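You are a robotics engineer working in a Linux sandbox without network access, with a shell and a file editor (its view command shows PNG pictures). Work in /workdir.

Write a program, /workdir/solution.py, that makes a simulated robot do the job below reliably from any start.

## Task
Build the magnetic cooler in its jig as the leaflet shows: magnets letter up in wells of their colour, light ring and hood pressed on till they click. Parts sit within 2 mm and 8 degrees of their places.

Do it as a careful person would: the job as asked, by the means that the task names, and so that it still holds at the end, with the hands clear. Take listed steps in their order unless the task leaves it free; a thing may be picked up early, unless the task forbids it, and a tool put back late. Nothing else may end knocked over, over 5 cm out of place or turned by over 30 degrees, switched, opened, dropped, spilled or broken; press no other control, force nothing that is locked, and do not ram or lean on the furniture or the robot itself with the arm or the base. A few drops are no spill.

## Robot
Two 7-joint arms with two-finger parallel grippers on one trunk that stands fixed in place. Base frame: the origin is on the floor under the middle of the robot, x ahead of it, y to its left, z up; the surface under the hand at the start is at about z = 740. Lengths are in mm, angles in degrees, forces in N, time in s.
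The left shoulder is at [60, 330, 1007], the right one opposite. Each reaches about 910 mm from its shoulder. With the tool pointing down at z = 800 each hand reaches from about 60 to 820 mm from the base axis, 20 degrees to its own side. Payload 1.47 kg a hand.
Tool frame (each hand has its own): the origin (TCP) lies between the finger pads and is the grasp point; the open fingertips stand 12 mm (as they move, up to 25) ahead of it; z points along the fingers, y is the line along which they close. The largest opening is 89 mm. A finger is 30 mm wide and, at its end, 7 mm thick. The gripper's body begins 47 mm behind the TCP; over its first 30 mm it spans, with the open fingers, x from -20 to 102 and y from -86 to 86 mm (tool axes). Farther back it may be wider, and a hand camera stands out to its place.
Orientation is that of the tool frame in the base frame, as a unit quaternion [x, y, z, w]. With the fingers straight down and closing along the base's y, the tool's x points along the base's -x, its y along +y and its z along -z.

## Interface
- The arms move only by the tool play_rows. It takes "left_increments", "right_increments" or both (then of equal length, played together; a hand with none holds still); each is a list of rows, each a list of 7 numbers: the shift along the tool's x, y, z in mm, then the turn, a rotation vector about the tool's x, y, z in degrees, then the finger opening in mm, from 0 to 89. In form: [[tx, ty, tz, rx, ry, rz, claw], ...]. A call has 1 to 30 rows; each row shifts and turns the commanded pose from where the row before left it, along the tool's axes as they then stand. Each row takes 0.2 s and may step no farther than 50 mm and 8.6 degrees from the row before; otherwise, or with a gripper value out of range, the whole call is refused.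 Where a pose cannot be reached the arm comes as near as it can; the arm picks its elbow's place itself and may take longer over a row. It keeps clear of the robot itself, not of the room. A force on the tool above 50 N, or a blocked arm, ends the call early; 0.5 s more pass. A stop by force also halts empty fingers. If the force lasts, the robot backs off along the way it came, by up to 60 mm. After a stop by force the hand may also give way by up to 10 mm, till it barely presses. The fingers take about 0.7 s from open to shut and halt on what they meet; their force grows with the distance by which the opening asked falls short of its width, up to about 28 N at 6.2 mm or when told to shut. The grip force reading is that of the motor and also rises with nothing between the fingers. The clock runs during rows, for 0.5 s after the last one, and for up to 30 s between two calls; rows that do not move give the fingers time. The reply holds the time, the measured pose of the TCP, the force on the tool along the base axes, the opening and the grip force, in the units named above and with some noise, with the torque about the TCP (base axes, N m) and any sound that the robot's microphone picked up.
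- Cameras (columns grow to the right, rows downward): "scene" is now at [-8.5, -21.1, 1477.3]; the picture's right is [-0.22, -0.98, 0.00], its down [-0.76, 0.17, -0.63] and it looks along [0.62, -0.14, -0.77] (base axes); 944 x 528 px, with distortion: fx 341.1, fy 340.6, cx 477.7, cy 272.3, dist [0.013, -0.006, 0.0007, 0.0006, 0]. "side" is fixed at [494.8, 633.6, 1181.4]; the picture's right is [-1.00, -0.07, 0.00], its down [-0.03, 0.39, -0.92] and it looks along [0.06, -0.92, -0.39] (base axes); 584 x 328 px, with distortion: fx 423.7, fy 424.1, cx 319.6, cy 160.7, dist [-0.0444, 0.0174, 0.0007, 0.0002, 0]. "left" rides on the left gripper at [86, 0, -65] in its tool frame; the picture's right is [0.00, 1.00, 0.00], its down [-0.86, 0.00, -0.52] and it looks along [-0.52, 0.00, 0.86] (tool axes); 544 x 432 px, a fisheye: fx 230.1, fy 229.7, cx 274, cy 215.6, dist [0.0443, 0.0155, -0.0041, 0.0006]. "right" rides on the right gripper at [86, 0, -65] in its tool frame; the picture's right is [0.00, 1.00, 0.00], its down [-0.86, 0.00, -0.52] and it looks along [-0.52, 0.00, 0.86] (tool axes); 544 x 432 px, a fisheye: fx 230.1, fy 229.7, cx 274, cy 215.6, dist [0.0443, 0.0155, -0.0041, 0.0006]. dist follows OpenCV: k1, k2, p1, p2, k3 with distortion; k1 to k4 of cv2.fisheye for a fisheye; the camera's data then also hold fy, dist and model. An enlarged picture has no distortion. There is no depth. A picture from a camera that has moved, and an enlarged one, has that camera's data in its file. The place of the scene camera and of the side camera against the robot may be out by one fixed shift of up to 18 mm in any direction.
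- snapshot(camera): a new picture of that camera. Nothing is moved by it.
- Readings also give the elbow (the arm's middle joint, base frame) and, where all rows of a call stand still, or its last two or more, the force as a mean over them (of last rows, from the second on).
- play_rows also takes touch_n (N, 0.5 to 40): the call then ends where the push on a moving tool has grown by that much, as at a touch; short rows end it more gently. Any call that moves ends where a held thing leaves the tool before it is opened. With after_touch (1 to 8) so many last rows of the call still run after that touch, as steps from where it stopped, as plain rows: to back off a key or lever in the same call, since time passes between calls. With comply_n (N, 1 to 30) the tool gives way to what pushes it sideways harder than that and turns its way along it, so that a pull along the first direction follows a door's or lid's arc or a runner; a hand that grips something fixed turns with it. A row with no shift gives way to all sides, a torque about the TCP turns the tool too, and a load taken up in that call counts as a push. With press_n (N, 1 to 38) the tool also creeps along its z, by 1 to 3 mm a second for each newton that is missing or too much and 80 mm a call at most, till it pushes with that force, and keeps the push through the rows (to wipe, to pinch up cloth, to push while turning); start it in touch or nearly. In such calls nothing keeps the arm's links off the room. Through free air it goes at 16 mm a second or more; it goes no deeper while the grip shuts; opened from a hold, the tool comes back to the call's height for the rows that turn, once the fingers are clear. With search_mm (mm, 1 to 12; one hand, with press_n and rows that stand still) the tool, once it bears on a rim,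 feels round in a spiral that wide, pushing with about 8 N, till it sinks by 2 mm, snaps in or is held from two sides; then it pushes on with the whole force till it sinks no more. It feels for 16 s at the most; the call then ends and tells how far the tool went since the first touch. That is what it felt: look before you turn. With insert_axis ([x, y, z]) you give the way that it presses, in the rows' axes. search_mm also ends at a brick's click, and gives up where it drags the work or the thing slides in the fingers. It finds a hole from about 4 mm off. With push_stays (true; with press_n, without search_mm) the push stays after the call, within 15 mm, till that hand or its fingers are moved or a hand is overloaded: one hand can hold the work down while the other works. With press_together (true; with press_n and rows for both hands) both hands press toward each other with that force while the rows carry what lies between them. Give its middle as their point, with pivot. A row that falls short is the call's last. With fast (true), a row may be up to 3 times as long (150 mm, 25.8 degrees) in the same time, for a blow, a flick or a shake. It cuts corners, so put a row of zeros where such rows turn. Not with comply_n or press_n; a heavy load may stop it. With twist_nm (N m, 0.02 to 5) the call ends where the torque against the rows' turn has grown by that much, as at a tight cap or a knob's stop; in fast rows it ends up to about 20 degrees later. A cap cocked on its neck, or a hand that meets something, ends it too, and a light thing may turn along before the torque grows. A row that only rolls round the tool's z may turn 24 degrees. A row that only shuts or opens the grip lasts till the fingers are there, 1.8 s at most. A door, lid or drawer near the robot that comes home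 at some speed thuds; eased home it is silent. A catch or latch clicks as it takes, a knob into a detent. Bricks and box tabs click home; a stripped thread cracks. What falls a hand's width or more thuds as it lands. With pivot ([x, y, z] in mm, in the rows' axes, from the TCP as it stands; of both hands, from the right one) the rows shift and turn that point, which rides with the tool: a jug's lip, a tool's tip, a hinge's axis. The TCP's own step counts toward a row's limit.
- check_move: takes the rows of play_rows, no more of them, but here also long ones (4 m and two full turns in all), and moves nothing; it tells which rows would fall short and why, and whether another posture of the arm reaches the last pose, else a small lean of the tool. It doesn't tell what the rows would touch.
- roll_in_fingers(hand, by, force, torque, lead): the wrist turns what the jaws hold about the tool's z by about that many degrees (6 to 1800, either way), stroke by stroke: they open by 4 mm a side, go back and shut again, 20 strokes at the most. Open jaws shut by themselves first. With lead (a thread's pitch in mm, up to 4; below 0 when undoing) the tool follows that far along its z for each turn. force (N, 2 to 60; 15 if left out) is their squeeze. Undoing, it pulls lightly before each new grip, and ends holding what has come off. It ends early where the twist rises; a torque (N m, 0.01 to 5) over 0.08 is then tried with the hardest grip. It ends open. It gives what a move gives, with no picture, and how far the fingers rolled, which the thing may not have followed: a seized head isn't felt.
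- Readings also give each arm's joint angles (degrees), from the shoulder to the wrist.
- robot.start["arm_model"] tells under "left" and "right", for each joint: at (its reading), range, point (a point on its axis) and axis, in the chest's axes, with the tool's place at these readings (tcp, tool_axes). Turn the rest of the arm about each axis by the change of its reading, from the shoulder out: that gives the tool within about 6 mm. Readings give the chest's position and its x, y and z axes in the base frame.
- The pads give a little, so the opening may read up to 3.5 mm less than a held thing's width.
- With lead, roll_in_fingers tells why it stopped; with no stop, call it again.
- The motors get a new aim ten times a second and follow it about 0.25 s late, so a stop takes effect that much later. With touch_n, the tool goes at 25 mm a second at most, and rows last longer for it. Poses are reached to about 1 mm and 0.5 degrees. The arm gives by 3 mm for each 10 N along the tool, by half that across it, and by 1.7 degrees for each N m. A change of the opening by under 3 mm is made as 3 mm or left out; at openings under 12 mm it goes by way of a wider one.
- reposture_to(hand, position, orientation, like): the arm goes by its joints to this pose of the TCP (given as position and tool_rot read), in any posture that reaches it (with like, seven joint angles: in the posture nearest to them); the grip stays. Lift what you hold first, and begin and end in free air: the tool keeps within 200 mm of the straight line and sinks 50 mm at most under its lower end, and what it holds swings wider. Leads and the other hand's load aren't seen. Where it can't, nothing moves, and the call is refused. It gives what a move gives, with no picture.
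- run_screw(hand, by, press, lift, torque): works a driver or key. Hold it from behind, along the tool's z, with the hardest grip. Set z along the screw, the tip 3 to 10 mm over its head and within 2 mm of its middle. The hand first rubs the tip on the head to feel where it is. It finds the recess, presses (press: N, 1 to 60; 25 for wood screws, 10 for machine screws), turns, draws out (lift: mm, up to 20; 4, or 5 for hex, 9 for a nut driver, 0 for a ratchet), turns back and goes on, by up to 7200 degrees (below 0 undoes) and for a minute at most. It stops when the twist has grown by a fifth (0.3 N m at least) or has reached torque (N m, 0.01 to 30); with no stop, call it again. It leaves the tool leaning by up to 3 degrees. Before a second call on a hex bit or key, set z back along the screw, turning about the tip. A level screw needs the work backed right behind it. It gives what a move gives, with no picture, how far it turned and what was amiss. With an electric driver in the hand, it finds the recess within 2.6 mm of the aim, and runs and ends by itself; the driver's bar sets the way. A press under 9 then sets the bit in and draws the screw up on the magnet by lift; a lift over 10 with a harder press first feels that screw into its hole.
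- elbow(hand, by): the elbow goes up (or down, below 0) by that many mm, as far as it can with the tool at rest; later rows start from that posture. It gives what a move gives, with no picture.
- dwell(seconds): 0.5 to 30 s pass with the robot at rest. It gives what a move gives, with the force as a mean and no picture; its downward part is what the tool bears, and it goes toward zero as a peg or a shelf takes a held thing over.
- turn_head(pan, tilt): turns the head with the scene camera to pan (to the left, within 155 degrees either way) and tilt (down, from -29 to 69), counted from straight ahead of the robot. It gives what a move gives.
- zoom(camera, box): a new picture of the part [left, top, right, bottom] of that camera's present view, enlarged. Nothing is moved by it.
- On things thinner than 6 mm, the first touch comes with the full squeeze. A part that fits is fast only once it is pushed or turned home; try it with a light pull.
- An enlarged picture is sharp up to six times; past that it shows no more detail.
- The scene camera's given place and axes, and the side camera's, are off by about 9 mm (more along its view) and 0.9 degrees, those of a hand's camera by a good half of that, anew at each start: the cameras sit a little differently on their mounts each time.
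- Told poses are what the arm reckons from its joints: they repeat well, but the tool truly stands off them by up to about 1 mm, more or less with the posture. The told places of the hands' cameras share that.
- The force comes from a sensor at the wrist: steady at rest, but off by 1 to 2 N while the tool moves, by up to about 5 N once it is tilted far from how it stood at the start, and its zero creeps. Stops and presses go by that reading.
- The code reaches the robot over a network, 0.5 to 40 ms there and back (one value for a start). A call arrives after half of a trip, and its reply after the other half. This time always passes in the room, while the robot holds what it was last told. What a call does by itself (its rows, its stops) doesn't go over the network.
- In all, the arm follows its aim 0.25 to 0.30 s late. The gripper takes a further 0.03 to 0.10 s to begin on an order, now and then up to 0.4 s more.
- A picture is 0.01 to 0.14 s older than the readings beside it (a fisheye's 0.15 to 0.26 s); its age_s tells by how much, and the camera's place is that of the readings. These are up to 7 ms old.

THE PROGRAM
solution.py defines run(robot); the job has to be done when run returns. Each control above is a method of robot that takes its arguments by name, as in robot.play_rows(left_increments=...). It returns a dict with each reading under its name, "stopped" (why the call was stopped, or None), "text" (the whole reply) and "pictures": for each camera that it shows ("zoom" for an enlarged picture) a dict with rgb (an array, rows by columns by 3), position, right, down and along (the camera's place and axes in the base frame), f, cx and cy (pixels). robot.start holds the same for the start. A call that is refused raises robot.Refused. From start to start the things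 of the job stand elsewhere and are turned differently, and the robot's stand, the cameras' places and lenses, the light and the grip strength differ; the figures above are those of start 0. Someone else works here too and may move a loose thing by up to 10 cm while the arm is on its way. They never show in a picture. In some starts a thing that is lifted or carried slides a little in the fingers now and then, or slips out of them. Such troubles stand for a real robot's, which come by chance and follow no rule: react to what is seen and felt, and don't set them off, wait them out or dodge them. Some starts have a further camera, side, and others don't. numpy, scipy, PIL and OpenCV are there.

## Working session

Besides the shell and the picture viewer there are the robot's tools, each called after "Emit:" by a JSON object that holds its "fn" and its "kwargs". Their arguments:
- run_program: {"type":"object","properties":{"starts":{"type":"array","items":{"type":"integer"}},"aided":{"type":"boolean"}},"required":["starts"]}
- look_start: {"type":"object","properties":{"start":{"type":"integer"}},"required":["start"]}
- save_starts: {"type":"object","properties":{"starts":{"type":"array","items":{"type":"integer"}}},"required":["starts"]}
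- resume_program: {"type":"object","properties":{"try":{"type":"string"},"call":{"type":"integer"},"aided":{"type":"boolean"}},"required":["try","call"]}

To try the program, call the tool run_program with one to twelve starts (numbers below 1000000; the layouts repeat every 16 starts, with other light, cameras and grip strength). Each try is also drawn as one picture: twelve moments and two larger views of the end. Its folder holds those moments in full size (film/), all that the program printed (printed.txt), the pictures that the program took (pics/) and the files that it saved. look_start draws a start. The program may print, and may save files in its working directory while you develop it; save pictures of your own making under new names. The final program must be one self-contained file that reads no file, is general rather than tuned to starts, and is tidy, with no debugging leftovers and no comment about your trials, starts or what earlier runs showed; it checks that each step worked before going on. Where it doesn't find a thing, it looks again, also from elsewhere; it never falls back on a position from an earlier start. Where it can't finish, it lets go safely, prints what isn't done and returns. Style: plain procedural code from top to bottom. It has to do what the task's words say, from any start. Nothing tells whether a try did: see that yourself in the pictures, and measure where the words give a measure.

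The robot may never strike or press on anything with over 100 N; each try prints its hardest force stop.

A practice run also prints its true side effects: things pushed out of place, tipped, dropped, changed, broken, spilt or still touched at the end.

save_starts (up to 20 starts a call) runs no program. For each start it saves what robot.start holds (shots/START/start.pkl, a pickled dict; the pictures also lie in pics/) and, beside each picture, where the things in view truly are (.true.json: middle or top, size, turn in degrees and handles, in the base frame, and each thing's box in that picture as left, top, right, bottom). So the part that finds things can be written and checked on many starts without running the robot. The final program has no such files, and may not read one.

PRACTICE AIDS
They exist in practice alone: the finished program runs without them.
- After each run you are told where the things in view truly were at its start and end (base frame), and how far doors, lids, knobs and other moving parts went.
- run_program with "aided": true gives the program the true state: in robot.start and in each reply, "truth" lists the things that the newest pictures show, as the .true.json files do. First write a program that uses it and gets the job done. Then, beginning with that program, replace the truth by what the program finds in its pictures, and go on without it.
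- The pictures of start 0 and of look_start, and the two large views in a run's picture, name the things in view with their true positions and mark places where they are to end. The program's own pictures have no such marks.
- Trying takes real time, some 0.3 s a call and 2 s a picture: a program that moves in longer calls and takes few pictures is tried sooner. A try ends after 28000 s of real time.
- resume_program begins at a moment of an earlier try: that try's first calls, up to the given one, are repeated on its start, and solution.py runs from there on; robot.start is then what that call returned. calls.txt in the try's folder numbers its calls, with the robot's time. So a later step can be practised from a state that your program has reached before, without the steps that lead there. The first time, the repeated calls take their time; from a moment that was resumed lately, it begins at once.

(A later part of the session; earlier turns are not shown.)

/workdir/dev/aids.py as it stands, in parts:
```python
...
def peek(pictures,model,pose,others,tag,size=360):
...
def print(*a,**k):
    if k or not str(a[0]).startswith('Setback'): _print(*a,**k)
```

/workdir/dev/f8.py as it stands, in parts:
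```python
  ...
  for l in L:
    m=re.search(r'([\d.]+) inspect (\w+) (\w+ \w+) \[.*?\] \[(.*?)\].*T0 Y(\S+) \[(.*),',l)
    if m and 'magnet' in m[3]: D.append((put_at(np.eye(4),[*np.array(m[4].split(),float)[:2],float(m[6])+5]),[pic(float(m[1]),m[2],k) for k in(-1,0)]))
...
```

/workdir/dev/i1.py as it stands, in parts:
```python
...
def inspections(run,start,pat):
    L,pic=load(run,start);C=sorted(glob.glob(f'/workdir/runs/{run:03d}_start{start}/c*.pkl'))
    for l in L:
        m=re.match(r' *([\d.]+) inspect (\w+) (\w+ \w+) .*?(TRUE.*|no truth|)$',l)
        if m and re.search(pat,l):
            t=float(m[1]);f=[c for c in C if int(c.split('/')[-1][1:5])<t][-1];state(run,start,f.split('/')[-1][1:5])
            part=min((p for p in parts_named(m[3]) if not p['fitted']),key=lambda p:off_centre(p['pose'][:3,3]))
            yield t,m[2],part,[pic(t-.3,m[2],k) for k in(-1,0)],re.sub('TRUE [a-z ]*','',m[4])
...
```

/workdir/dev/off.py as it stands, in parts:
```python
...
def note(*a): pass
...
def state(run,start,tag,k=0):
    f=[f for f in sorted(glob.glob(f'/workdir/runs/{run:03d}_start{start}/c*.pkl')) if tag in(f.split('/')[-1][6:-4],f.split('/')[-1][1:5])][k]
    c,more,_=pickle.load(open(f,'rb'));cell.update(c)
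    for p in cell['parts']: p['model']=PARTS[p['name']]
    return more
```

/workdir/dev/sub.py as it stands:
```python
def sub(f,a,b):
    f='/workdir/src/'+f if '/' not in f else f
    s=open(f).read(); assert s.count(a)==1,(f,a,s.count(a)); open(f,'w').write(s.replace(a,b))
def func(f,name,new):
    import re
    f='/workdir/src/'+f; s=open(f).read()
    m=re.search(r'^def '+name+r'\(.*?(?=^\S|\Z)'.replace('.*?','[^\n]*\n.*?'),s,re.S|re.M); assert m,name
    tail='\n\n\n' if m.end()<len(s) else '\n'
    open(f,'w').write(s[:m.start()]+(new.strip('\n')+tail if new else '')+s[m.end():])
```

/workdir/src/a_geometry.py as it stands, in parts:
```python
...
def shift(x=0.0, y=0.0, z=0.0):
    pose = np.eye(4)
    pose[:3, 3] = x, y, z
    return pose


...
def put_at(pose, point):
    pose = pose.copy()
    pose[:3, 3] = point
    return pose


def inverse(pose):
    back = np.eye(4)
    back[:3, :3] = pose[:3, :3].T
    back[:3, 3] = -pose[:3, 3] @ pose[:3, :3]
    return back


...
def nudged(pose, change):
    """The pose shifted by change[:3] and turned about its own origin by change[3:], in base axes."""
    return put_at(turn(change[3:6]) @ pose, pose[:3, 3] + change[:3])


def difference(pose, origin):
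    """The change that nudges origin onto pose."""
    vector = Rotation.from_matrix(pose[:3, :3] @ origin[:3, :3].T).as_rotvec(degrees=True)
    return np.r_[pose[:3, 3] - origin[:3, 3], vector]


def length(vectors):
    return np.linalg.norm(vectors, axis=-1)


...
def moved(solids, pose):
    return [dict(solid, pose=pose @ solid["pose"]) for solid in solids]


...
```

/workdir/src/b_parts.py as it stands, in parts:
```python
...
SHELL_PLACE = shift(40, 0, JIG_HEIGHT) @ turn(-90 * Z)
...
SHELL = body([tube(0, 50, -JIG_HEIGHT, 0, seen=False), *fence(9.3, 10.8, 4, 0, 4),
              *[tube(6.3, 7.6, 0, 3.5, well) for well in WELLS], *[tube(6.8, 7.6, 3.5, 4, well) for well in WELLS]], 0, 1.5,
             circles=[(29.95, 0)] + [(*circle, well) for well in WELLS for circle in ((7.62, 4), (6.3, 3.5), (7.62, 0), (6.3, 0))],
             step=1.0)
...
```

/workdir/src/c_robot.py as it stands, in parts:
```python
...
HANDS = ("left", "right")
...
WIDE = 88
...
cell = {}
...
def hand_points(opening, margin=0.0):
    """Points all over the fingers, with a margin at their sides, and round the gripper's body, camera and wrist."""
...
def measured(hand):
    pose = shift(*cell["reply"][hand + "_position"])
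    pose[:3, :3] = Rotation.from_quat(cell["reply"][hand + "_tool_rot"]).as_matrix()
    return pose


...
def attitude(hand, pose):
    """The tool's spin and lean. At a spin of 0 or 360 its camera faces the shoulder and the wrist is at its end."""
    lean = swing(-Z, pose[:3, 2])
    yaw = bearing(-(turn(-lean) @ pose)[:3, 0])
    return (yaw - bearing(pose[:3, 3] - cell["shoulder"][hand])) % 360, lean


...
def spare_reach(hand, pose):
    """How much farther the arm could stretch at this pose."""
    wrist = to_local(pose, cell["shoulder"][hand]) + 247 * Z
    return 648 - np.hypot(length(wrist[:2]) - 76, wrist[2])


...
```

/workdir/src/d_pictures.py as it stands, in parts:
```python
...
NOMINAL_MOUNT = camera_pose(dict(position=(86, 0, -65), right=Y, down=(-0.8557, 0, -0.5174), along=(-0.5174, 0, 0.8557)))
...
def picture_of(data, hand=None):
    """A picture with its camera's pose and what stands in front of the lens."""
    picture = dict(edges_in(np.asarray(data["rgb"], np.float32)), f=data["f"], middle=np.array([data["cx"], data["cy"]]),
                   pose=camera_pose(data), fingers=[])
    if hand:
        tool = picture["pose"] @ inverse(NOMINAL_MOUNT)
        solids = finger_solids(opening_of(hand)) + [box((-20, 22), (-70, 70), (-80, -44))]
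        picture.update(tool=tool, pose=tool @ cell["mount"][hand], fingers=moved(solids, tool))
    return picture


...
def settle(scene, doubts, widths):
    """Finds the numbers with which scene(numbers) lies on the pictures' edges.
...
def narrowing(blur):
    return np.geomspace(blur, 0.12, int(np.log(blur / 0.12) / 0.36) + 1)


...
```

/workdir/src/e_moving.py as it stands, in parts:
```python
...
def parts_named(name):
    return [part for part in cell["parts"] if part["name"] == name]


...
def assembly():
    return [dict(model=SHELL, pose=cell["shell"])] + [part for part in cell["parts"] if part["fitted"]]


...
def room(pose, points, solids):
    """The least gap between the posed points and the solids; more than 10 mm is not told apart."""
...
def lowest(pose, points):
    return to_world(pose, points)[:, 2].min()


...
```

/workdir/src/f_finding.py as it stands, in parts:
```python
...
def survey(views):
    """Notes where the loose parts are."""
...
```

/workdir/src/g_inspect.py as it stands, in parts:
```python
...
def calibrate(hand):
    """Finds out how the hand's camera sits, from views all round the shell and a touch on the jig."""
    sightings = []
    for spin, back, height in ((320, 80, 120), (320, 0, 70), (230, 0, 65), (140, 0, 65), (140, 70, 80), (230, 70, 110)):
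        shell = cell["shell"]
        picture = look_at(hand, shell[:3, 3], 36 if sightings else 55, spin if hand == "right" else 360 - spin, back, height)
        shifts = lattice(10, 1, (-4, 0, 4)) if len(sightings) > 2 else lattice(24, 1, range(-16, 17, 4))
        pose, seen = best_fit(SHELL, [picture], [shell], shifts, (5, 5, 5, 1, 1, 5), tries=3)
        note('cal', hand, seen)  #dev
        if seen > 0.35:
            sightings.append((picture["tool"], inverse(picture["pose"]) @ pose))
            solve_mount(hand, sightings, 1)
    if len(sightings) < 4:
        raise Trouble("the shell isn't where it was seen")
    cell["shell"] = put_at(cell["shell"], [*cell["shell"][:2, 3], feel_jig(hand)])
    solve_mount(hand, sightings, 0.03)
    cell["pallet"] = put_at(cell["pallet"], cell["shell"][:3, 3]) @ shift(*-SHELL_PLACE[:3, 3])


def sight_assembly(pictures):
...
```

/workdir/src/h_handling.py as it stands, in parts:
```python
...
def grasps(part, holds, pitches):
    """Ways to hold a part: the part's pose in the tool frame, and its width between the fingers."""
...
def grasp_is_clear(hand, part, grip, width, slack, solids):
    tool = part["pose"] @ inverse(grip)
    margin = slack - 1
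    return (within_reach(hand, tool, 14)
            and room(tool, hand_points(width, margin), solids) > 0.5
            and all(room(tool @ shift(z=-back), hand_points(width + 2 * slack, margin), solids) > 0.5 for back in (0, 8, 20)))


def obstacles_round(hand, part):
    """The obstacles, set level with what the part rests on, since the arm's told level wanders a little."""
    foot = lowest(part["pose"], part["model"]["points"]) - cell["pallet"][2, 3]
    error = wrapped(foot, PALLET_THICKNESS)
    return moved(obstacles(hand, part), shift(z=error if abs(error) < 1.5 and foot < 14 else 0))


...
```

```bash
cd /workdir && cat src/i_run.py dev/aids.py dev/b.sh dev/sm.sh dev/lg.sh dev/res.py dev/off.py dev/sub.py dev/i1.py
```

```text
# ---------------------------------------------------------------- the job

def choose_hand(part, setbacks):
    """The hand that reaches both the part and the jig best. After a setback the other one has a go."""
    def distance(hand, pose):
        return length(pose[:2, 3] - cell["shoulder"][hand][:2])

    def cost(hand):
        farthest = max(distance(hand, part["pose"]), distance(hand, cell["shell"]))
        return farthest - 60 * (hand == cell["working"]) if farthest < 700 else 1000 + distance(hand, part["pose"])

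    best = min(HANDS, key=cost)
    return other(best) if setbacks % 3 == 2 and distance(other(best), part["pose"]) < 760 else best


def advance(name, setbacks):
    """Looks closely at a loose part of that name, and does the next thing that it needs."""
    part = min((part for part in parts_named(name) if not part["fitted"]), key=lambda part: off_centre(part["pose"][:3, 3]))
    model, hand, luck = part["model"], choose_hand(part, setbacks), min(setbacks, 2)
    pictures = inspect(hand, part, luck)
    if not pictures:
        cell["misses"][name].append(part["pose"][:3, 3])
        survey(overview(35 * luck))
        raise Trouble(f"the {name} wasn't where it was last seen")
    if off_centre(part["pose"][:3, 3]) < 27:
        sight_assembly(pictures[:2])
        seat = min(free_seats(part), key=lambda seat: length(difference(part["pose"], seat) * [9, 9, 9, 1, 1, 1]))
        error = difference(part["pose"], seat)
        aside, tilt, twist = length(error[:2]), tilt_of(part["pose"]), abs(error[5]) * (model["looks"] == 90)
        note('AT SEAT', name, error, cell['snapped'])  #dev
        if "pressed" in model:
            home = error[2] < 1.2 if cell["snapped"] else error[2] < 0.5 and part["presses"] > 2
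            presses = 5 if error[2] < model["caught"] + 0.2 and tilt < 3.5 else 0
        else:
            home, presses = error[2] < min(0.5 * model["rim"], 1.3) + 0.2 * luck, 3
        if home and aside < 1.8 and tilt < 3 + luck and twist < 5:
            if not parts_named("light ring")[0]["fitted"] and model["width"] < 20:
                check_fitted(pictures[:2])
            part.update(fitted=True, pose=seat @ turn(error[5] * Z))
            return
        if aside < 3.5 and tilt < 28 and twist < 6 and part["presses"] < presses:
            press(hand, part, seat)
            return
    plan = plan_fitting(hand, part, luck) or plan_moving(hand, part, luck)
    if not plan:
        raise Trouble(f"the {hand} hand can't get at the {name}")
    pick(hand, part, plan)
    if "seat" in plan:
        insert(hand, part, plan["seat"])
    else:
        put_down(hand, plan["last"])


def get_clear():
    """After a step that went wrong: sets down what is still held, and lifts the hand."""
    hand, part = cell["working"], cell["held"]
    if not hand:
        return
    play(hand, still_rows(hand, 2))
    cell["aim"][hand] = measured(hand)
    if part and is_holding(hand):
        with contextlib.suppress(Trouble):
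            last = place_to_put_down(hand, part, measured(hand), part["grip"], round(opening_of(hand)), 0)
            if last is not None:
                put_down(hand, last)
    if cell["held"] and is_holding(hand):
        with contextlib.suppress(Trouble):
            go(hand, put_at(cell["aim"][hand], [*measured(hand)[:2, 3], TABLE_LEVEL]), step=2, touch=3)
        let_go(hand, 2)
    elif cell["held"]:
        point = (measured(hand) @ part["grip"])[:3, 3]
        level = cell["pallet"][2, 3] + JIG_HEIGHT * (off_centre(point) < 50) + part["model"]["height"] / 2
        cell["held"], part["pose"] = None, put_at(part["pose"], [*point[:2], min(point[2], level)])
    elif is_holding(hand):
        set_fingers(hand, min(round(opening_of(hand) + 6), WIDE))
    go(hand, shift(z=20) @ cell["aim"][hand], step=6)


def wake_up(robot):
    start = robot.start
    cell.clear()
    cell.update(robot=robot, reply=start, lens=start["pictures"], dice=np.random.default_rng(0), working=None, held=None,
                snapped=False, parts=[], misses={name: [] for name in PARTS},
                mount=dict.fromkeys(HANDS, NOMINAL_MOUNT), claw=dict.fromkeys(HANDS, WIDE))
    cell["aim"] = {hand: measured(hand) for hand in HANDS}
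    cell["shoulder"] = {hand: start["chest position"] + np.array(start["arm_model"][hand]["point"][0]) @ start["chest axes"]
                        for hand in HANDS}


def look_round(setbacks):
    """Finds the work place, sets up the cameras and finds the parts."""
    bring_out(None)
    for hand in HANDS:
        reposture(hand, rest_pose(hand))
    cell["leaflet"] = find_leaflet(find_pallet())
    cell["shell"] = cell["pallet"] @ SHELL_PLACE
    views = overview(20 * min(setbacks, 2))
    cell["pallet"], _ = refine(PALLET, views["left"] + views["right"], cell["pallet"], LEVEL, blur=14)
    note('pallet', _, cell['pallet'][:3, 3], bearing(cell['pallet'][:3, 0]))  #dev
    cell["shell"] = cell["pallet"] @ SHELL_PLACE
    for hand in HANDS[::-1]:
        calibrate(hand)
    survey(views)


def still_to_do():
    """The steps that are left, in the leaflet's order."""
    missing = {name: model.get("count", 1) - sum(part["fitted"] for part in parts_named(name)) for name, model in PARTS.items()}
    return [name for name in PARTS for _ in range(missing[name])]


def run(robot):
    wake_up(robot)
    fewest, tries, setbacks = len(still_to_do()), 0, 0
    while still_to_do() and tries < 14:
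        try:
            if cell["parts"]:
                checkpoint(still_to_do()[0])  #dev
                advance(still_to_do()[0], setbacks + tries // 6)
            else:
                look_round(setbacks)
        except (Trouble, robot.Refused) as trouble:
            print(f"Setback: {trouble}.")
            note('TROUBLE', trouble)  #dev
            setbacks += 1
            with contextlib.suppress(Trouble, robot.Refused):
                get_clear()
        tries += 1
        if len(still_to_do()) < fewest:
            fewest, tries, setbacks = len(still_to_do()), 0, 0
    with contextlib.suppress(Trouble, robot.Refused):
        bring_out(None)
    print("Not done: " + ", ".join(still_to_do()) + "." if still_to_do() else "The cooler is built.")


np.set_printoptions(precision=2,suppress=True,linewidth=250)
_log=open('log.txt','w',buffering=1);_n=[0];_truth={}
def note(*a):
    print(f"{cell['reply'].get('time',0):6.1f}",*[round(float(x),2) if isinstance(x,(float,np.floating)) else x for x in a],file=_log)
def truth(pose,hand=None):
    if 'truth' not in cell['robot'].start: return ''
    T=[t for t in cell['robot'].snapshot(camera=hand or cell['working'])['truth'] if 'centre' in t and t['name'] not in('cooler shell','cooler pallet')]
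    if not T: return 'no truth'
    t=min(T,key=lambda t:length(t['centre']-pose[:3,3]))
    return f"TRUE {t['name']} {t['centre']} T{t['tilt']} Y{t['yaw']} {t['foot_top_z']}"
def peek(pictures,model,pose,others,tag,size=360):
    for pic in pictures:
        P,n=traced(pic,model,pose,others)
        im=(255*(pic['rgb']/255)**.7).astype(np.uint8)
        if len(P)>2:
            uv=project(pic,to_world(pose,P))
            s=size/(np.ptp(uv,axis=0).max()*1.1+40);lo=(uv.min(0)+uv.max(0))/2-size/s/2
            im=cv2.warpAffine(im,np.array([[s,0,-lo[0]*s],[0,s,-lo[1]*s]]),(size,size),flags=cv2.INTER_CUBIC)
            for u in (uv-lo)*s: cv2.circle(im,tuple(np.round(u*8).astype(int)),7,(255,0,255),-1,cv2.LINE_AA,3)
        else: im=cv2.resize(im,(size,size))
        cv2.putText(im,f"{cell['reply']['time']:.0f} {tag}",(3,14),0,.5,(255,255,0),1,cv2.LINE_AA)
        _n[0]+=1;cv2.imwrite(f"k{int(cell['reply']['time']):04d}_{_n[0]:03d}_{tag.split()[-1]}.jpg",im[:,:,::-1])
def heard(options):
    r=cell['reply'];x=[l for l in r['text'].split('\n') if not l.startswith(('time','left_','right_','chest','head','truth')) and l.strip()]
    x=[l for l in x if not any(k in l for k in('as much as was asked','joints allow','stops so far'))];options={k:v for k,v in options.items() if k!='insert_axis'}
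    if x: note('   TEXT',options,' | '.join(x)[:400])
def checkpoint(tag,**more):
    import pickle
    c={k:v for k,v in cell.items() if k not in('robot','reply','lens')}
    c['lens']={h:dict(l,rgb=np.zeros(np.shape(l['rgb'])[:2]+(0,))) for h,l in cell['lens'].items()}
    cell['reply']=cell['robot'].dwell(seconds=.5)
    pickle.dump((c,more,cell['reply']['time']),open(f"c{int(cell['reply']['time']):04d}_{tag.replace(' ','_')}.pkl",'wb'))
def found(n,s,p,halves,taken):
    o=''
    if len(parts_named(n))==PARTS[n].get('count',1):
        o='/%.2f'%max((sc[n]*w*(off_centre(pl)>45+PARTS[n]['width']/2)*np.all([length((pl-q)[...,:2])>(wd+PARTS[n]['width'])/2 for q,wd in taken],0)).max() for sc,w,pl,_ in halves)
    note('found',n,f'{s:.2f}{o}',p.round())
_print=print
def print(*a,**k):
    if k or not str(a[0]).startswith('Setback'): _print(*a,**k)
cd /workdir; cat src/*.py dev/aids.py > solution.py; python3 - <<'F'
import solution,builtins,dis,types
def names(c):
    for i in dis.get_instructions(c):
        if i.opname=='LOAD_GLOBAL': yield i.argval
    for k in c.co_consts:
        if isinstance(k,types.CodeType): yield from names(k)
N=set(names(compile(open('solution.py').read(),'s','exec')))
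print('undefined',[n for n in N if not hasattr(solution,n) and not hasattr(builtins,n)])
F
#!/bin/bash
# sm.sh RUN: troubles per start
for d in /workdir/runs/$(printf %03d $1)_start*; do echo "== ${d##*start}: seats $(grep -c 'AT SEAT' $d/log.txt) moves $(grep -c plan_moving $d/log.txt) snaps $(grep -c 'heard.*snap' $d/log.txt) $(grep -o 'heard: [a-z ,]*' $d/log.txt | grep -v snap | sort | uniq -c | tr '\n' ' ')"
grep TROUBLE $d/log.txt | sed -E "s/TROUBLE the //; s/\(stopped in row [0-9]+ \([a-z ]*\): /(/; s/; the commanded.*//" | awk '{k=$0; sub(/^ *[0-9.]+ (left|right)?/,"",k); if(k==l){n++}else{if(n)print "   (+" n ")"; n=0; print substr($0,1,130)}; l=k} END{if(n)print "   (+" n ")"}' | head -${2:-12}; done
#!/bin/bash
# lg.sh run start from to [exclude]
sed -E "s/(left|right) joints allow[^|]*//; s/\{[^}]*\}//; s/np.float64\(([0-9]*)[0-9.]*\)/\1/; s/array//" /workdir/runs/$(printf %03d $1)_start$2/log.txt | grep -v "TEXT *$" | awk -v a=$3 -v b=$4 '$1>=a&&$1<=b' | grep -v "${5:-steady\|bear \|free \|mount \| cal }" | sed 's/  */ /g; s/TRUE [a-z ]*/T/; s/\[ /[/g' | cut -c1-190
"""res.py RUN START TAG SCRIPT [k]: builds solution.py that resumes from a checkpoint"""
import sys,glob,pickle,base64,zlib
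run,start,tag,script=sys.argv[1:5];k=int(sys.argv[5]) if len(sys.argv)>5 else 0
d=f'/workdir/runs/{int(run):03d}_start{start}'
f=[f for f in sorted(glob.glob(d+'/c*.pkl')) if f.split('/')[-1][6:-4]==tag or f.split('/')[-1][1:5]==tag][k]
b=open(f,'rb').read();t=pickle.loads(b)[2]
call=[l.split()[0] for l in open(d+'/calls.txt') if 'dwell' in l and abs(float(l.split()[1])-t)<.15]
src=''.join(open(g).read() for g in sorted(glob.glob('/workdir/src/*.py'))+['/workdir/dev/aids.py'])
src+=f'''
def restore(robot):
    import pickle,base64,zlib
    c,more,_=pickle.loads(zlib.decompress(base64.b64decode({base64.b64encode(zlib.compress(b))!r})))
    cell.update(c,robot=robot,reply=robot.start,snapped=False)
    for p in cell['parts']: p['model']=PARTS[p['name']]
    return more
'''+open(f'/workdir/dev/{script}.py').read()
open('/workdir/solution.py','w').write(src);compile(src,'s','exec');print(f,'call',call)
import glob,json,time,pickle,sys
for f in sorted(glob.glob('/workdir/src/*.py')): exec(compile(open(f).read(),f,'exec'))
np.set_printoptions(precision=2,suppress=True,linewidth=200)
cell.update(mount={h:NOMINAL_MOUNT for h in HANDS},reply={'left_opening':88,'right_opening':88})
def raw(f):
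    d=json.load(open(f[:-4]+'.json')); d['rgb']=cv2.imread(f)[:,:,::-1].copy();return d
def zooms(run): return sorted(glob.glob(f'/workdir/runs/{run:03d}_*/pics/*zoom.png'))
def show(pic,model,pose,size=600,others=(),pad=10,gamma=.7):
    P,n=traced(pic,model,pose,others)
    if len(P)<2: return cv2.resize(pic['rgb'].astype(np.uint8),(size,size))[:,:,::-1].copy()
    uv=project(pic,to_world(pose,P))
    s=size/(np.ptp(uv,axis=0).max()+2*pad);lo=(uv.min(0)+uv.max(0))/2-size/s/2
    im=cv2.warpAffine((255*(pic['rgb']/255)**gamma).astype(np.uint8),np.array([[s,0,-lo[0]*s],[0,s,-lo[1]*s]]),(size,size),flags=cv2.INTER_CUBIC)
    for u in (uv-lo)*s: cv2.circle(im,tuple(np.round(u*8).astype(int)),8,(255,0,255),-1,cv2.LINE_AA,3)
    return im[:,:,::-1].copy()
def sheet(ims,cols,f='/tmp/a.png'):
    ims=list(ims)
    while len(ims)%cols: ims.append(ims[0]*0)
    cv2.imwrite(f,np.vstack([np.hstack(ims[i:i+cols]) for i in range(0,len(ims),cols)]))
import re
def load(run,start=None):
    d=glob.glob(f'/workdir/runs/{run:03d}_start{"*" if start is None else start}')[0];L=open(d+'/log.txt').read().split('\n')
    for l in L:
        m=re.search(r'mount (\w+) \[(.*)\]',l)
        if m: cell['mount'][m[1]]=NOMINAL_MOUNT@nudged(np.eye(4),np.array(m[2].split(),float))
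    T=np.array([float(l.split()[1]) for l in open(d+'/calls.txt') if 'zoom' in l]);F=sorted(glob.glob(d+'/pics/*zoom.png'),key=lambda f:int(f.split('/')[-1].split('_')[0]))
    def pic(t,h,k=0,o=88):
        cell['reply'][h+'_opening']=o;return picture_of(raw(F[np.searchsorted(T,t)+k]),h)
    return L,pic
def note(*a): pass
def peek(*a): pass
def truth(*a): return ''
def state(run,start,tag,k=0):
    f=[f for f in sorted(glob.glob(f'/workdir/runs/{run:03d}_start{start}/c*.pkl')) if tag in(f.split('/')[-1][6:-4],f.split('/')[-1][1:5])][k]
    c,more,_=pickle.load(open(f,'rb'));cell.update(c)
    for p in cell['parts']: p['model']=PARTS[p['name']]
    return more
def sub(f,a,b):
    f='/workdir/src/'+f if '/' not in f else f
    s=open(f).read(); assert s.count(a)==1,(f,a,s.count(a)); open(f,'w').write(s.replace(a,b))
def func(f,name,new):
    import re
    f='/workdir/src/'+f; s=open(f).read()
    m=re.search(r'^def '+name+r'\(.*?(?=^\S|\Z)'.replace('.*?','[^\n]*\n.*?'),s,re.S|re.M); assert m,name
    tail='\n\n\n' if m.end()<len(s) else '\n'
    open(f,'w').write(s[:m.start()]+(new.strip('\n')+tail if new else '')+s[m.end():])
# i1.py RUN NAMEREGEX START...: re-runs locate on logged inspections
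exec(open('off.py').read())
run=int(sys.argv[1])
def inspections(run,start,pat):
    L,pic=load(run,start);C=sorted(glob.glob(f'/workdir/runs/{run:03d}_start{start}/c*.pkl'))
    for l in L:
        m=re.match(r' *([\d.]+) inspect (\w+) (\w+ \w+) .*?(TRUE.*|no truth|)$',l)
        if m and re.search(pat,l):
            t=float(m[1]);f=[c for c in C if int(c.split('/')[-1][1:5])<t][-1];state(run,start,f.split('/')[-1][1:5])
            part=min((p for p in parts_named(m[3]) if not p['fitted']),key=lambda p:off_centre(p['pose'][:3,3]))
            yield t,m[2],part,[pic(t-.3,m[2],k) for k in(-1,0)],re.sub('TRUE [a-z ]*','',m[4])
if __name__=='__main__':
  for start in sys.argv[3:]:
    for t,h,part,pics,tr in inspections(run,start,sys.argv[2]):
        t0=time.time();pose,seen=locate(part,pics,8+part['model']['width']/3)
        print(start,t,part['name'][:6],cell['o'],pose[:3,3].round(1),round(tilt_of(pose),1),round(bearing(pose[:3,0])%90),tr[:36],round(time.time()-t0))
```

```bash
cd /workdir/dev && cat > /tmp/e.py <<'F'
from sub import *
sub('c_robot.py','''    pose = shift(*cell["reply"][hand + "_position"])
''','''    pose = shift(*cell["reply"][hand + "_position"] + cell["bias"][hand])
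''')
sub('d_pictures.py','''        tool = picture["pose"] @ inverse(NOMINAL_MOUNT)
''','''        tool = shift(*cell["bias"][hand]) @ picture["pose"] @ inverse(NOMINAL_MOUNT)
''')
sub('i_run.py','''mount=dict.fromkeys(HANDS, NOMINAL_MOUNT), claw=dict.fromkeys(HANDS, WIDE))''','''mount=dict.fromkeys(HANDS, NOMINAL_MOUNT), bias=dict.fromkeys(HANDS, np.zeros(3)), claw=dict.fromkeys(HANDS, WIDE))''')
sub('i_run.py','''    for hand in HANDS[::-1]:
        calibrate(hand)
    survey(views)
''','''    first, second = calibrate("right"), calibrate("left")
    # The arms' told poses differ a little; the right one's are shifted so that both find the shell in one place.
    cell["bias"]["right"] = cell["bias"]["right"] + second - first
    cell["aim"]["right"] = measured("right")
    note('bias', second - first)  #dev
    survey(views)
''')
sub('g_inspect.py','''    """Finds out how the hand's camera sits, from views all round the shell and a touch on the jig."""''','''    """Finds out how the hand's camera sits, from views all round the shell and a touch on the jig. Tells the shell's place."""''')
sub('g_inspect.py','''@ shift(*-SHELL_PLACE[:3, 3])
''','''@ shift(*-SHELL_PLACE[:3, 3])
    return cell["shell"][:3, 3]
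''')
sub('h_handling.py','abs(error) < 1.5 and foot < 14','abs(error) < 2.5 and foot < 15')
sub('/workdir/dev/off.py',"cell.update(mount={h:NOMINAL_MOUNT for h in HANDS},","cell.update(bias={h:np.zeros(3) for h in HANDS},mount={h:NOMINAL_MOUNT for h in HANDS},")
sub('/workdir/dev/res.py',"    cell.update(c,robot","    cell['bias']=dict.fromkeys(HANDS,np.zeros(3));cell.update(c,robot")
F
PYTHONPATH=. python3 /tmp/e.py; for s in 0 3 5 8 9 11 14; do echo "== $s"; grep -E "touch |mount " ../runs/026_start$s/log.txt | awk '/touch/{print} /mount/{l[$3]=$0} END{for(k in l)print l[k]}' | sed 's/  */ /g' | cut -c1-140; done; ls ../runs/026_start11/c*.pkl | tail -22 | xargs -n1 basename | tr '\n' ' '
```

```text
== 0
 47.4 touch right 763.96
 50.5 touch right 764.06
 83.6 touch left 762.56
 87.1 touch left 762.6
 88.0 mount left [-3.13 3.32 -0.62 -0.19 0.23 -0.53 0.13 -0.18 0. 0. -0. -0.04] 3.0
 51.5 mount right [-0.72 -3.09 3.25 0.05 -0.24 0.19 0. -0. 0. -0.01 -0.01 0. ] 3.09
== 3
 48.3 touch right 763.65
 51.3 touch right 763.65
 83.9 touch left 763.62
 87.3 touch left 763.66
 88.2 mount left [-0.6 -4.47 -8.64 -0.41 -0.5 0.36 -0. 0. -0. -0.01 -0. 0. ] 1.38
 52.2 mount right [-5.55 1.01 -9.98 0.46 0.23 -0.24 0. 0. -0. -0.01 -0.01 0. ] 2.06
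== 5
 48.9 touch right 764.6
 52.4 touch right 764.5
 85.5 touch left 762.74
 89.1 touch left 762.94
 90.1 mount left [ 3.05 0.27 2.47 0.09 -0.28 0.04 0.04 -0.05 0. -0.01 0. -0.05] 0.92
 53.4 mount right [-2.33 -0.88 -2.11 -0.08 0.13 -0.34 0.01 0.01 0. -0. -0.01 0. ] 3.29
== 8
 48.0 touch right 763.29
 51.6 touch right 763.49
 84.7 touch left 763.6
 88.2 touch left 763.9
 89.2 mount left [ 2.72 -2.13 1.76 0.2 -0.19 0.14 0.01 -0.02 0. -0.02 0. -0.02] 1.32
 52.6 mount right [-0.99 -3.88 4.33 0.24 0.05 0.07 -0. -0. 0. -0.01 0.01 0. ] 1.75
== 9
 47.2 touch right 763.4
 50.4 touch right 763.3
 82.9 touch left 763.87
 86.3 touch left 763.87
 87.3 mount left [ 1.93 -2.13 13.56 0.07 -0.03 -0.11 0.01 -0.01 0. -0.01 -0. -0.01] 2.0
 51.4 mount right [ 1.28 2.49 -4.12 0.16 0.47 0.08 -0. -0. -0. -0. -0.01 -0. ] 2.49
== 11
 48.2 touch right 763.94
 51.7 touch right 763.94
 85.2 touch left 764.04
 88.7 touch left 763.94
 89.6 mount left [-1.73 3.49 4.22 0.34 -0.16 0.04 -0. -0. -0. -0. -0. -0. ] 0.7
 52.6 mount right [-1.05 -3.75 0.11 -0.16 -0.36 -0.08 0.01 0.01 0. -0. -0.01 0.02] 1.63
== 14
 48.2 touch right 763.5
 51.3 touch right 763.5
 83.9 touch left 764.6
 87.4 touch left 764.7
 88.3 mount left [-0.22 -1.03 -1.06 -0.57 -0.11 0.41 -0. 0. -0. -0.02 -0.01 0. ] 2.04
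 52.3 mount right [ 7.06 -5.5 -2.47 -0.07 -0.12 -0.34 0. 0. 0. -0.01 -0. -0. ] 1.41
c0478_insert_blue_magnet.pkl c0501_blue_magnet.pkl c0530_blue_magnet.pkl c0557_copper_block.pkl c0613_copper_block.pkl c0630_insert_copper_block.pkl c0655_copper_block.pkl c0664_cooling_tile.pkl c0680_insert_cooling_tile.pkl c0695_cooling_tile.pkl c0706_cooling_tile.pkl c0720_cooling_tile.pkl c0729_cooling_tile.pkl c0740_cooling_tile.pkl c0754_cooling_tile.pkl c0764_cooling_tile.pkl c0780_cooling_tile.pkl c0792_cooling_tile.pkl c0802_cooling_tile.pkl c0818_cooling_tile.pkl c0826_cooling_tile.pkl c0841_cooling_tile.pkl 
```

```bash
cd /workdir/dev && bash lg.sh 26 11 620 720
```

```text
 620.6 pick left copper block 0.66 [-0.09 0. 0. 0.03 0.01 0.05] [0. -0. 26.95] (134, ([0.01, 0.01, -0. ]))
 625.1 closed 18.2 18.9 [-1.4 -0.3 -0.4]
 631.2 held 0.6 [-0.37 0.06 0.22 -0.06 -0.49 -0.31] 18.2
 631.2 assembly 0.48 [-0.24 0.02 0. -0.2 ]
 652.2 feel_in [4.1 4.1 4.1 2.8 2.7] True 2.7 [0. 0.2 4.7] 18.2
 652.2 insert copper block 0 [-0.6 1.12 2.7 -0.02 -0.11 -0.06] T[625.0, 20.0, 772.0] T1 Y-180.0 [766.0, 778.0]
 658.8 inspect left copper block [0.55 0.63 0.63] [624.64 19.77 770.55] 0.0 T[625.0, 20.0, 770.0] T0 Y-179.0 [764.0, 775.0]
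 658.8 colour 0.49
 658.8 marked 33.22 25.26
 658.8 assembly 0.37 [-0.63 0.47 0.27 -0.29]
 658.8 AT SEAT copper block [0.07 -0.24 0.86 0.02 0.06 0.39] False
 658.8 fitted red magnet 0.54 [0.64 -0.29 0.66] 1.02
 658.8 fitted red magnet 0.53 [0.1 -0.61 0.96] 1.95
 658.8 fitted red magnet 0.46 [-0.14 -0.49 0.8 ] 3.95
 658.8 fitted blue magnet 0.48 [0.21 -0.73 1.49] 1.52
 658.8 fitted blue magnet 0.54 [0.52 -0.08 0.62] 0.52
 658.8 fitted blue magnet 0.55 [-0.06 -0.7 0.77] 0.34
 667.7 inspect left cooling tile [0.23 0.65 0.95 0.94] [654.78 150.08 762.1 ] 0.0 T[655.0, 150.0, 762.0] T0 Y-90.0 [760.0, 764.0]
 670.6 pick left cooling tile 0.85 [0.14 0.07 0.02 0.03 0. 0.01] [-0. 0. 23.68] (106, ([-0. , 0.02, 0. ]))
 675.5 closed 15.2 16.6 [-1.5 -0.3 -0.3]
 681.6 held 0.36 [-1.02 -0.26 -0.11 0.03 0.87 -0.73] 15.2
 681.6 TROUBLE the cooling tile has slid in the fingers
 699.8 inspect left cooling tile [0.21 0.94 0.95] [525.47 -26.45 754.01] 0.0 T[526.0, -26.0, 754.0] T0 Y-82.0 [752.0, 756.0]
 699.8 TROUBLE the left hand can't get at the cooling tile
 714.8 inspect right cooling tile [0.44 0.94 0.94] [526.32 -26.06 754.23] 0.0 T[526.0, -26.0, 754.0] T0 Y-82.0 [752.0, 756.0]
 714.8 TROUBLE the right hand can't get at the cooling tile
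```

```bash
cd /workdir/dev && cat > /tmp/e.py <<'F'
from sub import *
func('g_inspect.py','sight_assembly','''
def sight_assembly(pictures):
    """Notes where the assembly stands, since it has some play in the jig. Tells how much too high the pictures put it."""
    pieces = assembly()
    fronts = [[solid for part in cell["parts"] if part is not piece for solid in moved(part["model"]["solids"], part["pose"])]
              + (moved(SHELL["solids"], cell["shell"]) if piece is not pieces[0] else []) for piece in pieces]

    def motion(x, y, z, yaw):
        return nudged(cell["shell"], np.array([x, y, z, 0, 0, yaw])) @ inverse(cell["shell"])

    def scene(numbers):
        views = [dict(picture, pose=inverse(motion(*numbers)) @ picture["pose"]) for picture in pictures]
        return [(view, piece["model"], piece["pose"], front) for view in views for piece, front in zip(pieces, fronts)]

    doubts = (1.5, 1.5, 0.7 if len(pictures) > 1 else 0.001, 2)
    fits = [settle(scene, doubts, narrowing(blur)) for blur in (0.3, 0.9)]
    (x, y, z, yaw), seen = max(fits, key=lambda fit: fit[1] - 0.02 * length(fit[0][:3]))
    note('  assembly', seen, np.array([x, y, z, yaw]), fits)  #dev
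    peek(pictures[-1:], SHELL, motion(x, y, z, yaw) @ cell['shell'], moved(fronts[0], motion(x, y, z, yaw)), 'assembly')  #dev
    if seen < 0.3 or max(np.hypot(x, y), abs(z)) > 1.8:
        return 0.0
    for piece in pieces:
        piece["pose"] = motion(x, y, 0, yaw) @ piece["pose"]
    cell["shell"] = pieces[0]["pose"]
    return z
''')
F
PYTHONPATH=. python3 /tmp/e.py; cat > i2.py <<'F'
# i2.py RUN START: relative level of parts at the seat
__name__='x'
exec(open('i1.py').read().replace("run=int(sys.argv[1])",""))
run=int(sys.argv[1]);start=sys.argv[2]
L=open(glob.glob(f'/workdir/runs/{run:03d}_start{start}')[0]+'/log.txt').read().split('\n')
got=[]
def note(*a): got.append(a)
for t,h,part,pics,tr in inspections(run,start,'.'):
    l=[l for l in L if 'AT SEAT' in l and abs(float(l.split()[0])-t)<.2]
    if not l: continue
    e=np.array(re.search(r'\[(.*?)\]',l[0])[1].split(),float)
    l=[l for l in L if ' inspect ' in l and abs(float(l.split()[0])-t)<.2][0]
    p=np.array(re.findall(r'\[(.*?)\]',l)[1].split(),float)
    part['pose']=put_at(part['pose'],p)
    z=sight_assembly(pics);f=got[-1][3]
    print(start,int(t),h[0],part['name'].split()[-1][:4],'abs %.2f rel %.2f'%(e[2],e[2]-z),'|',f[0][0][:3],'%.2f'%f[0][1],f[1][0][:3],'%.2f'%f[1][1],re.sub(r'.*, (\d+)\.0\] (T\d+).*',r'\1 \2',tr[:36]))
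F
for s in 3 8 11 14; do python3 i2.py 26 $s > /tmp/o$s.txt 2>&1 & done; wait; cat /tmp/o{3,8,11,14}.txt | sed 's/  */ /g; s/\[ /[/g'; nproc
```

```text
3 132 r magn abs 0.32 rel 0.19 | [0.27 0.39 0.13] 0.68 [0.27 0.39 0.13] 0.68 769 T0
3 184 r magn abs -0.02 rel 0.10 | [0.47 -0.46 -0.12] 0.67 [0.47 -0.46 -0.12] 0.67 769 T0
3 292 r magn abs 0.41 rel -0.11 | [0.16 -0.11 0.52] 0.53 [0.16 -0.11 0.52] 0.52 769 T0
3 357 r magn abs 0.77 rel 0.08 | [0.29 -0. 0.69] 0.46 [0.29 -0. 0.69] 0.46 769 T0
3 385 r magn abs 0.48 rel 0.18 | [-0.01 -0.2 0.3 ] 0.50 [-0.01 -0.2 0.3 ] 0.50 769 T0
3 471 r magn abs -0.35 rel 0.27 | [-0.6 -0.58 -0.62] 0.47 [-0.6 -0.58 -0.62] 0.47 769 T0
3 564 r magn abs -0.05 rel -0.07 | [0.4 -0.42 0.02] 0.42 [0.4 -0.42 0.02] 0.43 769 T0
3 636 r bloc abs 0.76 rel 0.10 | [0.44 -0.42 0.66] 0.37 [0.43 -0.42 0.66] 0.37 770 T0
3 683 r tile abs 0.39 rel -0.55 | [-0.13 0.44 0.93] 0.41 [-0.13 0.44 0.94] 0.41 776 T0
3 693 r magn abs 0.27 rel -0.14 | [-0.09 -0.46 0.41] 0.45 [-0.09 -0.46 0.41] 0.45 769 T0
3 727 r magn abs -0.10 rel -0.52 | [-0.32 -0.01 0.42] 0.37 [-0.32 -0.01 0.42] 0.37 769 T0
3 797 r ring abs 1.08 rel 0.02 | [0.07 0.68 1.06] 0.41 [0.06 0.69 1.08] 0.40 771 T0
3 834 r ring abs 0.02 rel -0.65 | [0.23 0.39 0.67] 0.44 [0.23 0.39 0.67] 0.44 770 T0
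3 875 r sink abs -0.11 rel -0.30 | [-0.02 0.3 0.19] 0.44 [-0.02 0.3 0.19] 0.44 786 T0
3 918 r fan abs 0.01 rel -0.90 | [-0.68 0.38 0.91] 0.31 [-0.69 0.37 0.91] 0.31 793 T0
3 973 r hood abs 1.82 rel 1.82 | [0.24 -0.16 -0.34] 0.15 [-0.91 0.03 -0.49] 0.18 788 T0
3 1005 r hood abs 0.62 rel 0.62 | [-0.09 -0.05 -0.74] 0.14 [-1.12 -0.29 -1.64] 0.18 786 T0
8 169 l magn abs 4.07 rel 3.97 | [0.02 0.17 0.1 ] 0.69 [0.02 0.17 0.1 ] 0.69 773 T0
8 206 l magn abs 0.99 rel 0.45 | [0.28 0.44 0.54] 0.60 [0.28 0.44 0.54] 0.60 769 T0
8 273 r magn abs 0.28 rel 0.20 | [0.64 -0.16 0.08] 0.59 [0.64 -0.16 0.08] 0.59 769 T0
8 339 r magn abs -0.48 rel -0.19 | [-0.2 -0.09 -0.29] 0.51 [-0.2 -0.09 -0.29] 0.51 769 T0
8 405 r magn abs 0.88 rel 0.49 | [0.03 -0.11 0.39] 0.49 [0.03 -0.11 0.39] 0.49 769 T0
8 474 r magn abs -0.44 rel -0.29 | [-0.45 -0.24 -0.15] 0.46 [-0.48 -0.25 -0.2 ] 0.46 769 T0
8 552 r magn abs 0.16 rel -0.35 | [-0.67 -0.11 0.51] 0.45 [-0.67 -0.11 0.51] 0.45 769 T0
8 791 r bloc abs 0.14 rel -0.17 | [-0.81 -0.67 0.75] 0.41 [-0.87 -0.97 0.31] 0.43 770 T0
8 835 r tile abs -0.49 rel -0.69 | [0.32 0.17 0.2 ] 0.42 [0.32 0.17 0.2 ] 0.42 776 T0
8 888 r ring abs 0.44 rel 0.36 | [1.04 0.28 0.09] 0.40 [1.05 0.28 0.08] 0.40 770 T0
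8 926 r ring abs -0.36 rel -0.46 | [0.19 0.48 0.1 ] 0.43 [0.19 0.48 0.1 ] 0.43 770 T0
8 1222 r sink abs 0.06 rel 0.19 | [-0.13 -0.02 -0.13] 0.42 [-0.13 -0.02 -0.13] 0.43 787 T10
8 1264 r sink abs -0.44 rel 0.79 | [0.67 0.22 -1.23] 0.41 [0.67 0.22 -1.23] 0.41 786 T0
8 1318 r fan abs -0.59 rel -0.59 | [0.36 0.1 0.88] 0.06 [2.9 0.87 -1.83] 0.10 793 T0
8 1360 r fan abs -0.66 rel -0.66 | [-0.12 0.25 -1.18] 0.06 [2.77 0.76 -1.89] 0.11 793 T0
8 1391 r fan abs -0.59 rel -0.59 | [0.53 0.37 -0.2 ] 0.07 [3.27 0.15 -1.44] 0.10 793 T0
8 1422 r fan abs -0.55 rel -0.55 | [0.03 0.37 0.73] 0.07 [2.88 0.27 0.18] 0.11 793 T0
8 1452 r fan abs -0.34 rel -0.34 | [0.67 -0.04 -0.31] 0.07 [3.24 0.71 -0.11] 0.11 793 T0
8 1647 l fan abs 5.64 rel 5.64 | [0.43 0.31 1.23] 0.06 [1.65 -0.72 -0.85] 0.08 799 T22
11 139 l magn abs 0.26 rel -0.02 | [-0.22 -0.19 0.28] 0.65 [-0.22 -0.19 0.28] 0.65 769 T0
11 200 l magn abs 0.73 rel -0.14 | [0.13 -0.69 0.87] 0.54 [0.13 -0.69 0.87] 0.54 769 T0
11 308 l magn abs 0.51 rel 0.26 | [0.17 0.13 0.25] 0.55 [0.17 0.13 0.25] 0.55 769 T0
11 370 l magn abs 0.01 rel -0.10 | [0.17 -0.04 0.11] 0.55 [0.17 -0.04 0.11] 0.55 769 T0
11 433 l magn abs 0.81 rel 0.30 | [0.26 0.16 0.51] 0.44 [0.26 0.16 0.51] 0.44 769 T0
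11 504 l magn abs 0.68 rel -0.04 | [0.25 0.16 0.72] 0.38 [0.29 0.19 0.79] 0.38 769 T0
11 532 l magn abs 0.17 rel 0.20 | [-0.1 0.08 -0.03] 0.45 [-0.1 0.08 -0.03] 0.45 769 T0
11 658 l bloc abs 0.86 rel 0.47 | [-0.58 0.36 0.45] 0.36 [-0.62 0.4 0.39] 0.37 770 T0
14 142 r magn abs -0.82 rel 0.12 | [-0.26 0.16 -0.94] 0.56 [-0.26 0.16 -0.94] 0.56 769 T0
14 361 l magn abs 1.44 rel 0.41 | [-0.13 -0.43 1.03] 0.51 [-0.13 -0.43 1.03] 0.50 769 T0
14 440 r magn abs -0.63 rel 0.24 | [0.72 0.24 -0.87] 0.60 [0.72 0.24 -0.87] 0.60 769 T0
14 505 r magn abs -0.63 rel -0.15 | [-0.27 -0.5 -0.49] 0.46 [-0.27 -0.5 -0.48] 0.46 769 T0
14 587 r magn abs -0.50 rel -0.18 | [-0.36 0.15 -0.32] 0.47 [-0.36 0.15 -0.32] 0.47 769 T0
14 663 r magn abs -0.86 rel 0.02 | [-0.08 -0.43 -0.88] 0.50 [-0.08 -0.43 -0.88] 0.50 769 T0
14 721 r bloc abs -0.52 rel -0.18 | [-1.46 -0.51 -0.3 ] 0.43 [-1.46 -0.54 -0.34] 0.44 770 T0
14 762 r tile abs -0.93 rel -0.45 | [0.26 -0.46 -0.48] 0.43 [0.26 -0.46 -0.48] 0.43 776 T0
14 813 r ring abs 0.17 rel 0.10 | [1.59 0.2 0.13] 0.40 [1.67 0.18 0.07] 0.42 771 T0
14 840 r ring abs -1.05 rel -0.82 | [-0.76 -0.46 -0.23] 0.47 [-0.76 -0.46 -0.23] 0.47 770 T0
14 880 r sink abs -0.02 rel 0.58 | [0.07 0.05 -0.6 ] 0.42 [0.07 0.05 -0.61] 0.42 787 T12
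14 947 r sink abs -1.08 rel -0.47 | [-0.31 -0.18 -0.61] 0.43 [-0.3 -0.18 -0.61] 0.43 786 T0
14 993 r fan abs -0.93 rel -0.42 | [0.21 -0.66 -0.51] 0.35 [0.22 -0.66 -0.5 ] 0.35 793 T0
14 1038 r hood abs 0.94 rel 0.94 | [0.56 0.15 -0.23] 0.16 [1.98 0.3 1.12] 0.24 788 T0
14 1068 r hood abs -0.27 rel -0.27 | [-0.46 -0.78 -0.4 ] 0.13 [1.59 1.06 1.69] 0.26 786 T0
2
```

```bash
cd /workdir/dev && cat > /tmp/e.py <<'F'
from sub import *
func('g_inspect.py','sight_assembly','''
def sight_assembly(pictures):
    """Notes where the pictures put the assembly, which has some play in the jig. Tells how much too high they put it."""
    pieces = assembly()
    fronts = [[solid for part in cell["parts"] if part is not piece for solid in moved(part["model"]["solids"], part["pose"])]
              + (moved(SHELL["solids"], cell["shell"]) if piece is not pieces[0] else []) for piece in pieces]
    centred = put_at(cell["shell"], (cell["pallet"] @ SHELL_PLACE)[:3, 3])

    def motion(x, y, z, yaw):
        return nudged(centred, np.array([x, y, z, 0, 0, yaw])) @ inverse(cell["shell"])

    def scene(numbers):
        views = [dict(picture, pose=inverse(motion(*numbers)) @ picture["pose"]) for picture in pictures]
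        return [(view, piece["model"], piece["pose"], front) for view in views for piece, front in zip(pieces, fronts)]

    doubts = (1.5, 1.5, 0.7 if len(pictures) > 1 else 0.001, 2)
    fits = [settle(scene, doubts, narrowing(blur)) for blur in (0.4, 0.9)]
    (x, y, z, yaw), seen = max(fits, key=lambda fit: fit[1] - 0.02 * length(fit[0][:3]))
    note('  assembly', seen, np.array([x, y, z, yaw]))  #dev
    peek(pictures[-1:], SHELL, motion(x, y, z, yaw) @ cell['shell'], moved(fronts[0], motion(x, y, z, yaw)), 'assembly')  #dev
    if seen < 0.28 or max(np.hypot(x, y), abs(z)) > 2.2:
        return 0.0
    for piece in pieces:
        piece["pose"] = motion(x, y, 0, yaw) @ piece["pose"]
    cell["shell"] = pieces[0]["pose"]
    return z
''')
sub('i_run.py','''        sight_assembly(pictures[:2])
''','''        too_high = sight_assembly(pictures[:2])
''')
sub('i_run.py','''        error = difference(part["pose"], seat)
''','''        error = difference(shift(z=-too_high) @ part["pose"], seat)
''')
sub('i_run.py','''home = error[2] < 1.2 if cell["snapped"] else error[2] < 0.5 and part["presses"] > 2''','''home = error[2] < 0.8 + 0.4 * part["presses"] if cell["snapped"] else error[2] < 0.5 and part["presses"] > 2''')
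F
PYTHONPATH=. python3 /tmp/e.py; cat > t1.py <<'F'
exec(open('off.py').read())
state(26,11,'0706')
part=parts_named('cooling tile')[0];print(part['pose'],cell['pallet'][:3,3],cell['shell'][:3,3])
hand='left'
solids=obstacles_round(hand,part)
for grip,width in grasps(part,part['model']['holds'],[0]):
    tool=part['pose']@inverse(grip)
    print(attitude(hand,tool)[0],spare_reach(hand,tool),[room(tool,hand_points(width,s-1),solids) for s in(4,2)],room(tool,hand_points(width+8,3),solids),lowest(tool,hand_points(width)),lowest(part['pose'],part['model']['points']))
F
python3 t1.py
```

```text
[[  0.99  -0.14  -0.   525.47]
 [  0.14   0.99   0.   -26.45]
 [  0.    -0.     1.   754.01]
 [  0.     0.     0.     1.  ]] [584.95  19.7  751.94] [624.58  20.01 763.94]
45.42983651646479 137.23569192743804 [np.float64(0.24990111835486428), np.float64(0.24990408947549547)] 0.2862868783506667 752.6147495816639 752.3647497445866
135.42983651646477 137.23569192743804 [np.float64(0.24990099863166604), np.float64(0.24990396975229723)] 0.2862877164130543 752.6147495811075 752.3647497445866
225.42983651646477 137.23569192743793 [np.float64(0.24990111835486428), np.float64(0.24990408947549547)] 0.28628687835078037 752.6147495816639 752.3647497445866
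315.4298365164648 137.23569192743815 [np.float64(0.24990099863166604), np.float64(0.24990396975229723)] 0.2862877164130543 752.6147495811075 752.3647497445866
```

```bash
cd /workdir/dev && python3 - <<'F'
from sub import *
sub('h_handling.py','hand_points(width, margin), solids) > 0.5','hand_points(width, margin), solids) > 0.2')
sub('h_handling.py','solids) > 0.5 for back','solids) > 0.2 for back')
F
cd ../runs; for d in 02[0-6]_start*; do awk -v d=$d '/ inspect /{n=$4" "$5; t=$0; sub(/.*\] T/,"T",t); sub(/ Y.*/,"",t)} / marked /{print d, $1, n, t, $3, $4}' $d/log.txt; done > /tmp/m.txt; grep block /tmp/m.txt | sed 's/copper block//; s/_start/ /' | awk '{printf "%s; ", $0}'; echo; echo; grep magnet /tmp/m.txt | awk '{print $NF}' | sort -n | awk '{printf "%.0f ", $1}'
```

```text
022 1 577.1  T5 33.01 14.02; 022 1 620.9  T12 37.83 14.59; 022 1 653.8  T10 35.79 17.39; 022 1 684.7  T0 34.65 29.27; 022 12 525.7  T0 35.25 14.41; 022 12 563.5  T0 34.02 27.0; 022 2 498.2  T0 29.87 8.14; 022 2 547.0  T12 46.86 6.12; 022 2 570.5  T0 33.9 11.25; 026 11 589.6  T90 47.28 4.26; 026 11 618.4  T0 33.82 41.32; 026 11 658.8  T0 33.22 25.26; 026 14 691.2  T0 36.4 28.62; 026 14 721.4  T0 36.0 8.56; 026 3 589.8  T5 33.6 47.49; 026 3 636.5  T0 33.78 8.31; 026 8 744.1  T0 36.22 18.4; 026 8 791.9  T0 35.77 4.61; 

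3 3 5 5 22 26 28 28 30 30 30 31 32 33 33 33 34 35 35 35 35 36 36 36 36 37 37 37 38 38 38 40 40 40 40 40 40 41 41 41 42 42 42 42 42 44 44 44 44 44 45 45 45 45 45 46 46 46 46 46 46 46 46 46 46 47 47 47 47 48 48 49 49 50 50 50 50 50 50 51 51 51 51 51 51 52 52 52 52 52 52 53 53 54 54 54 55 55 55 55 56 56 57 57 58 58 58 58 59 59 59 60 60 61 61 61 61 62 62 63 63 63 64 64 64 65 65 66 66 68 68 68 69 69 70 71 71 72 72 72 73 74 74 75 75 75 75 75 76 79 79 83 83 83 84 84 87 87 87 87 87 88 90 90 90 91 91 92 92 94 94 96 96 97 99 101 103 103 104 104 104 107 107 114 118 
```

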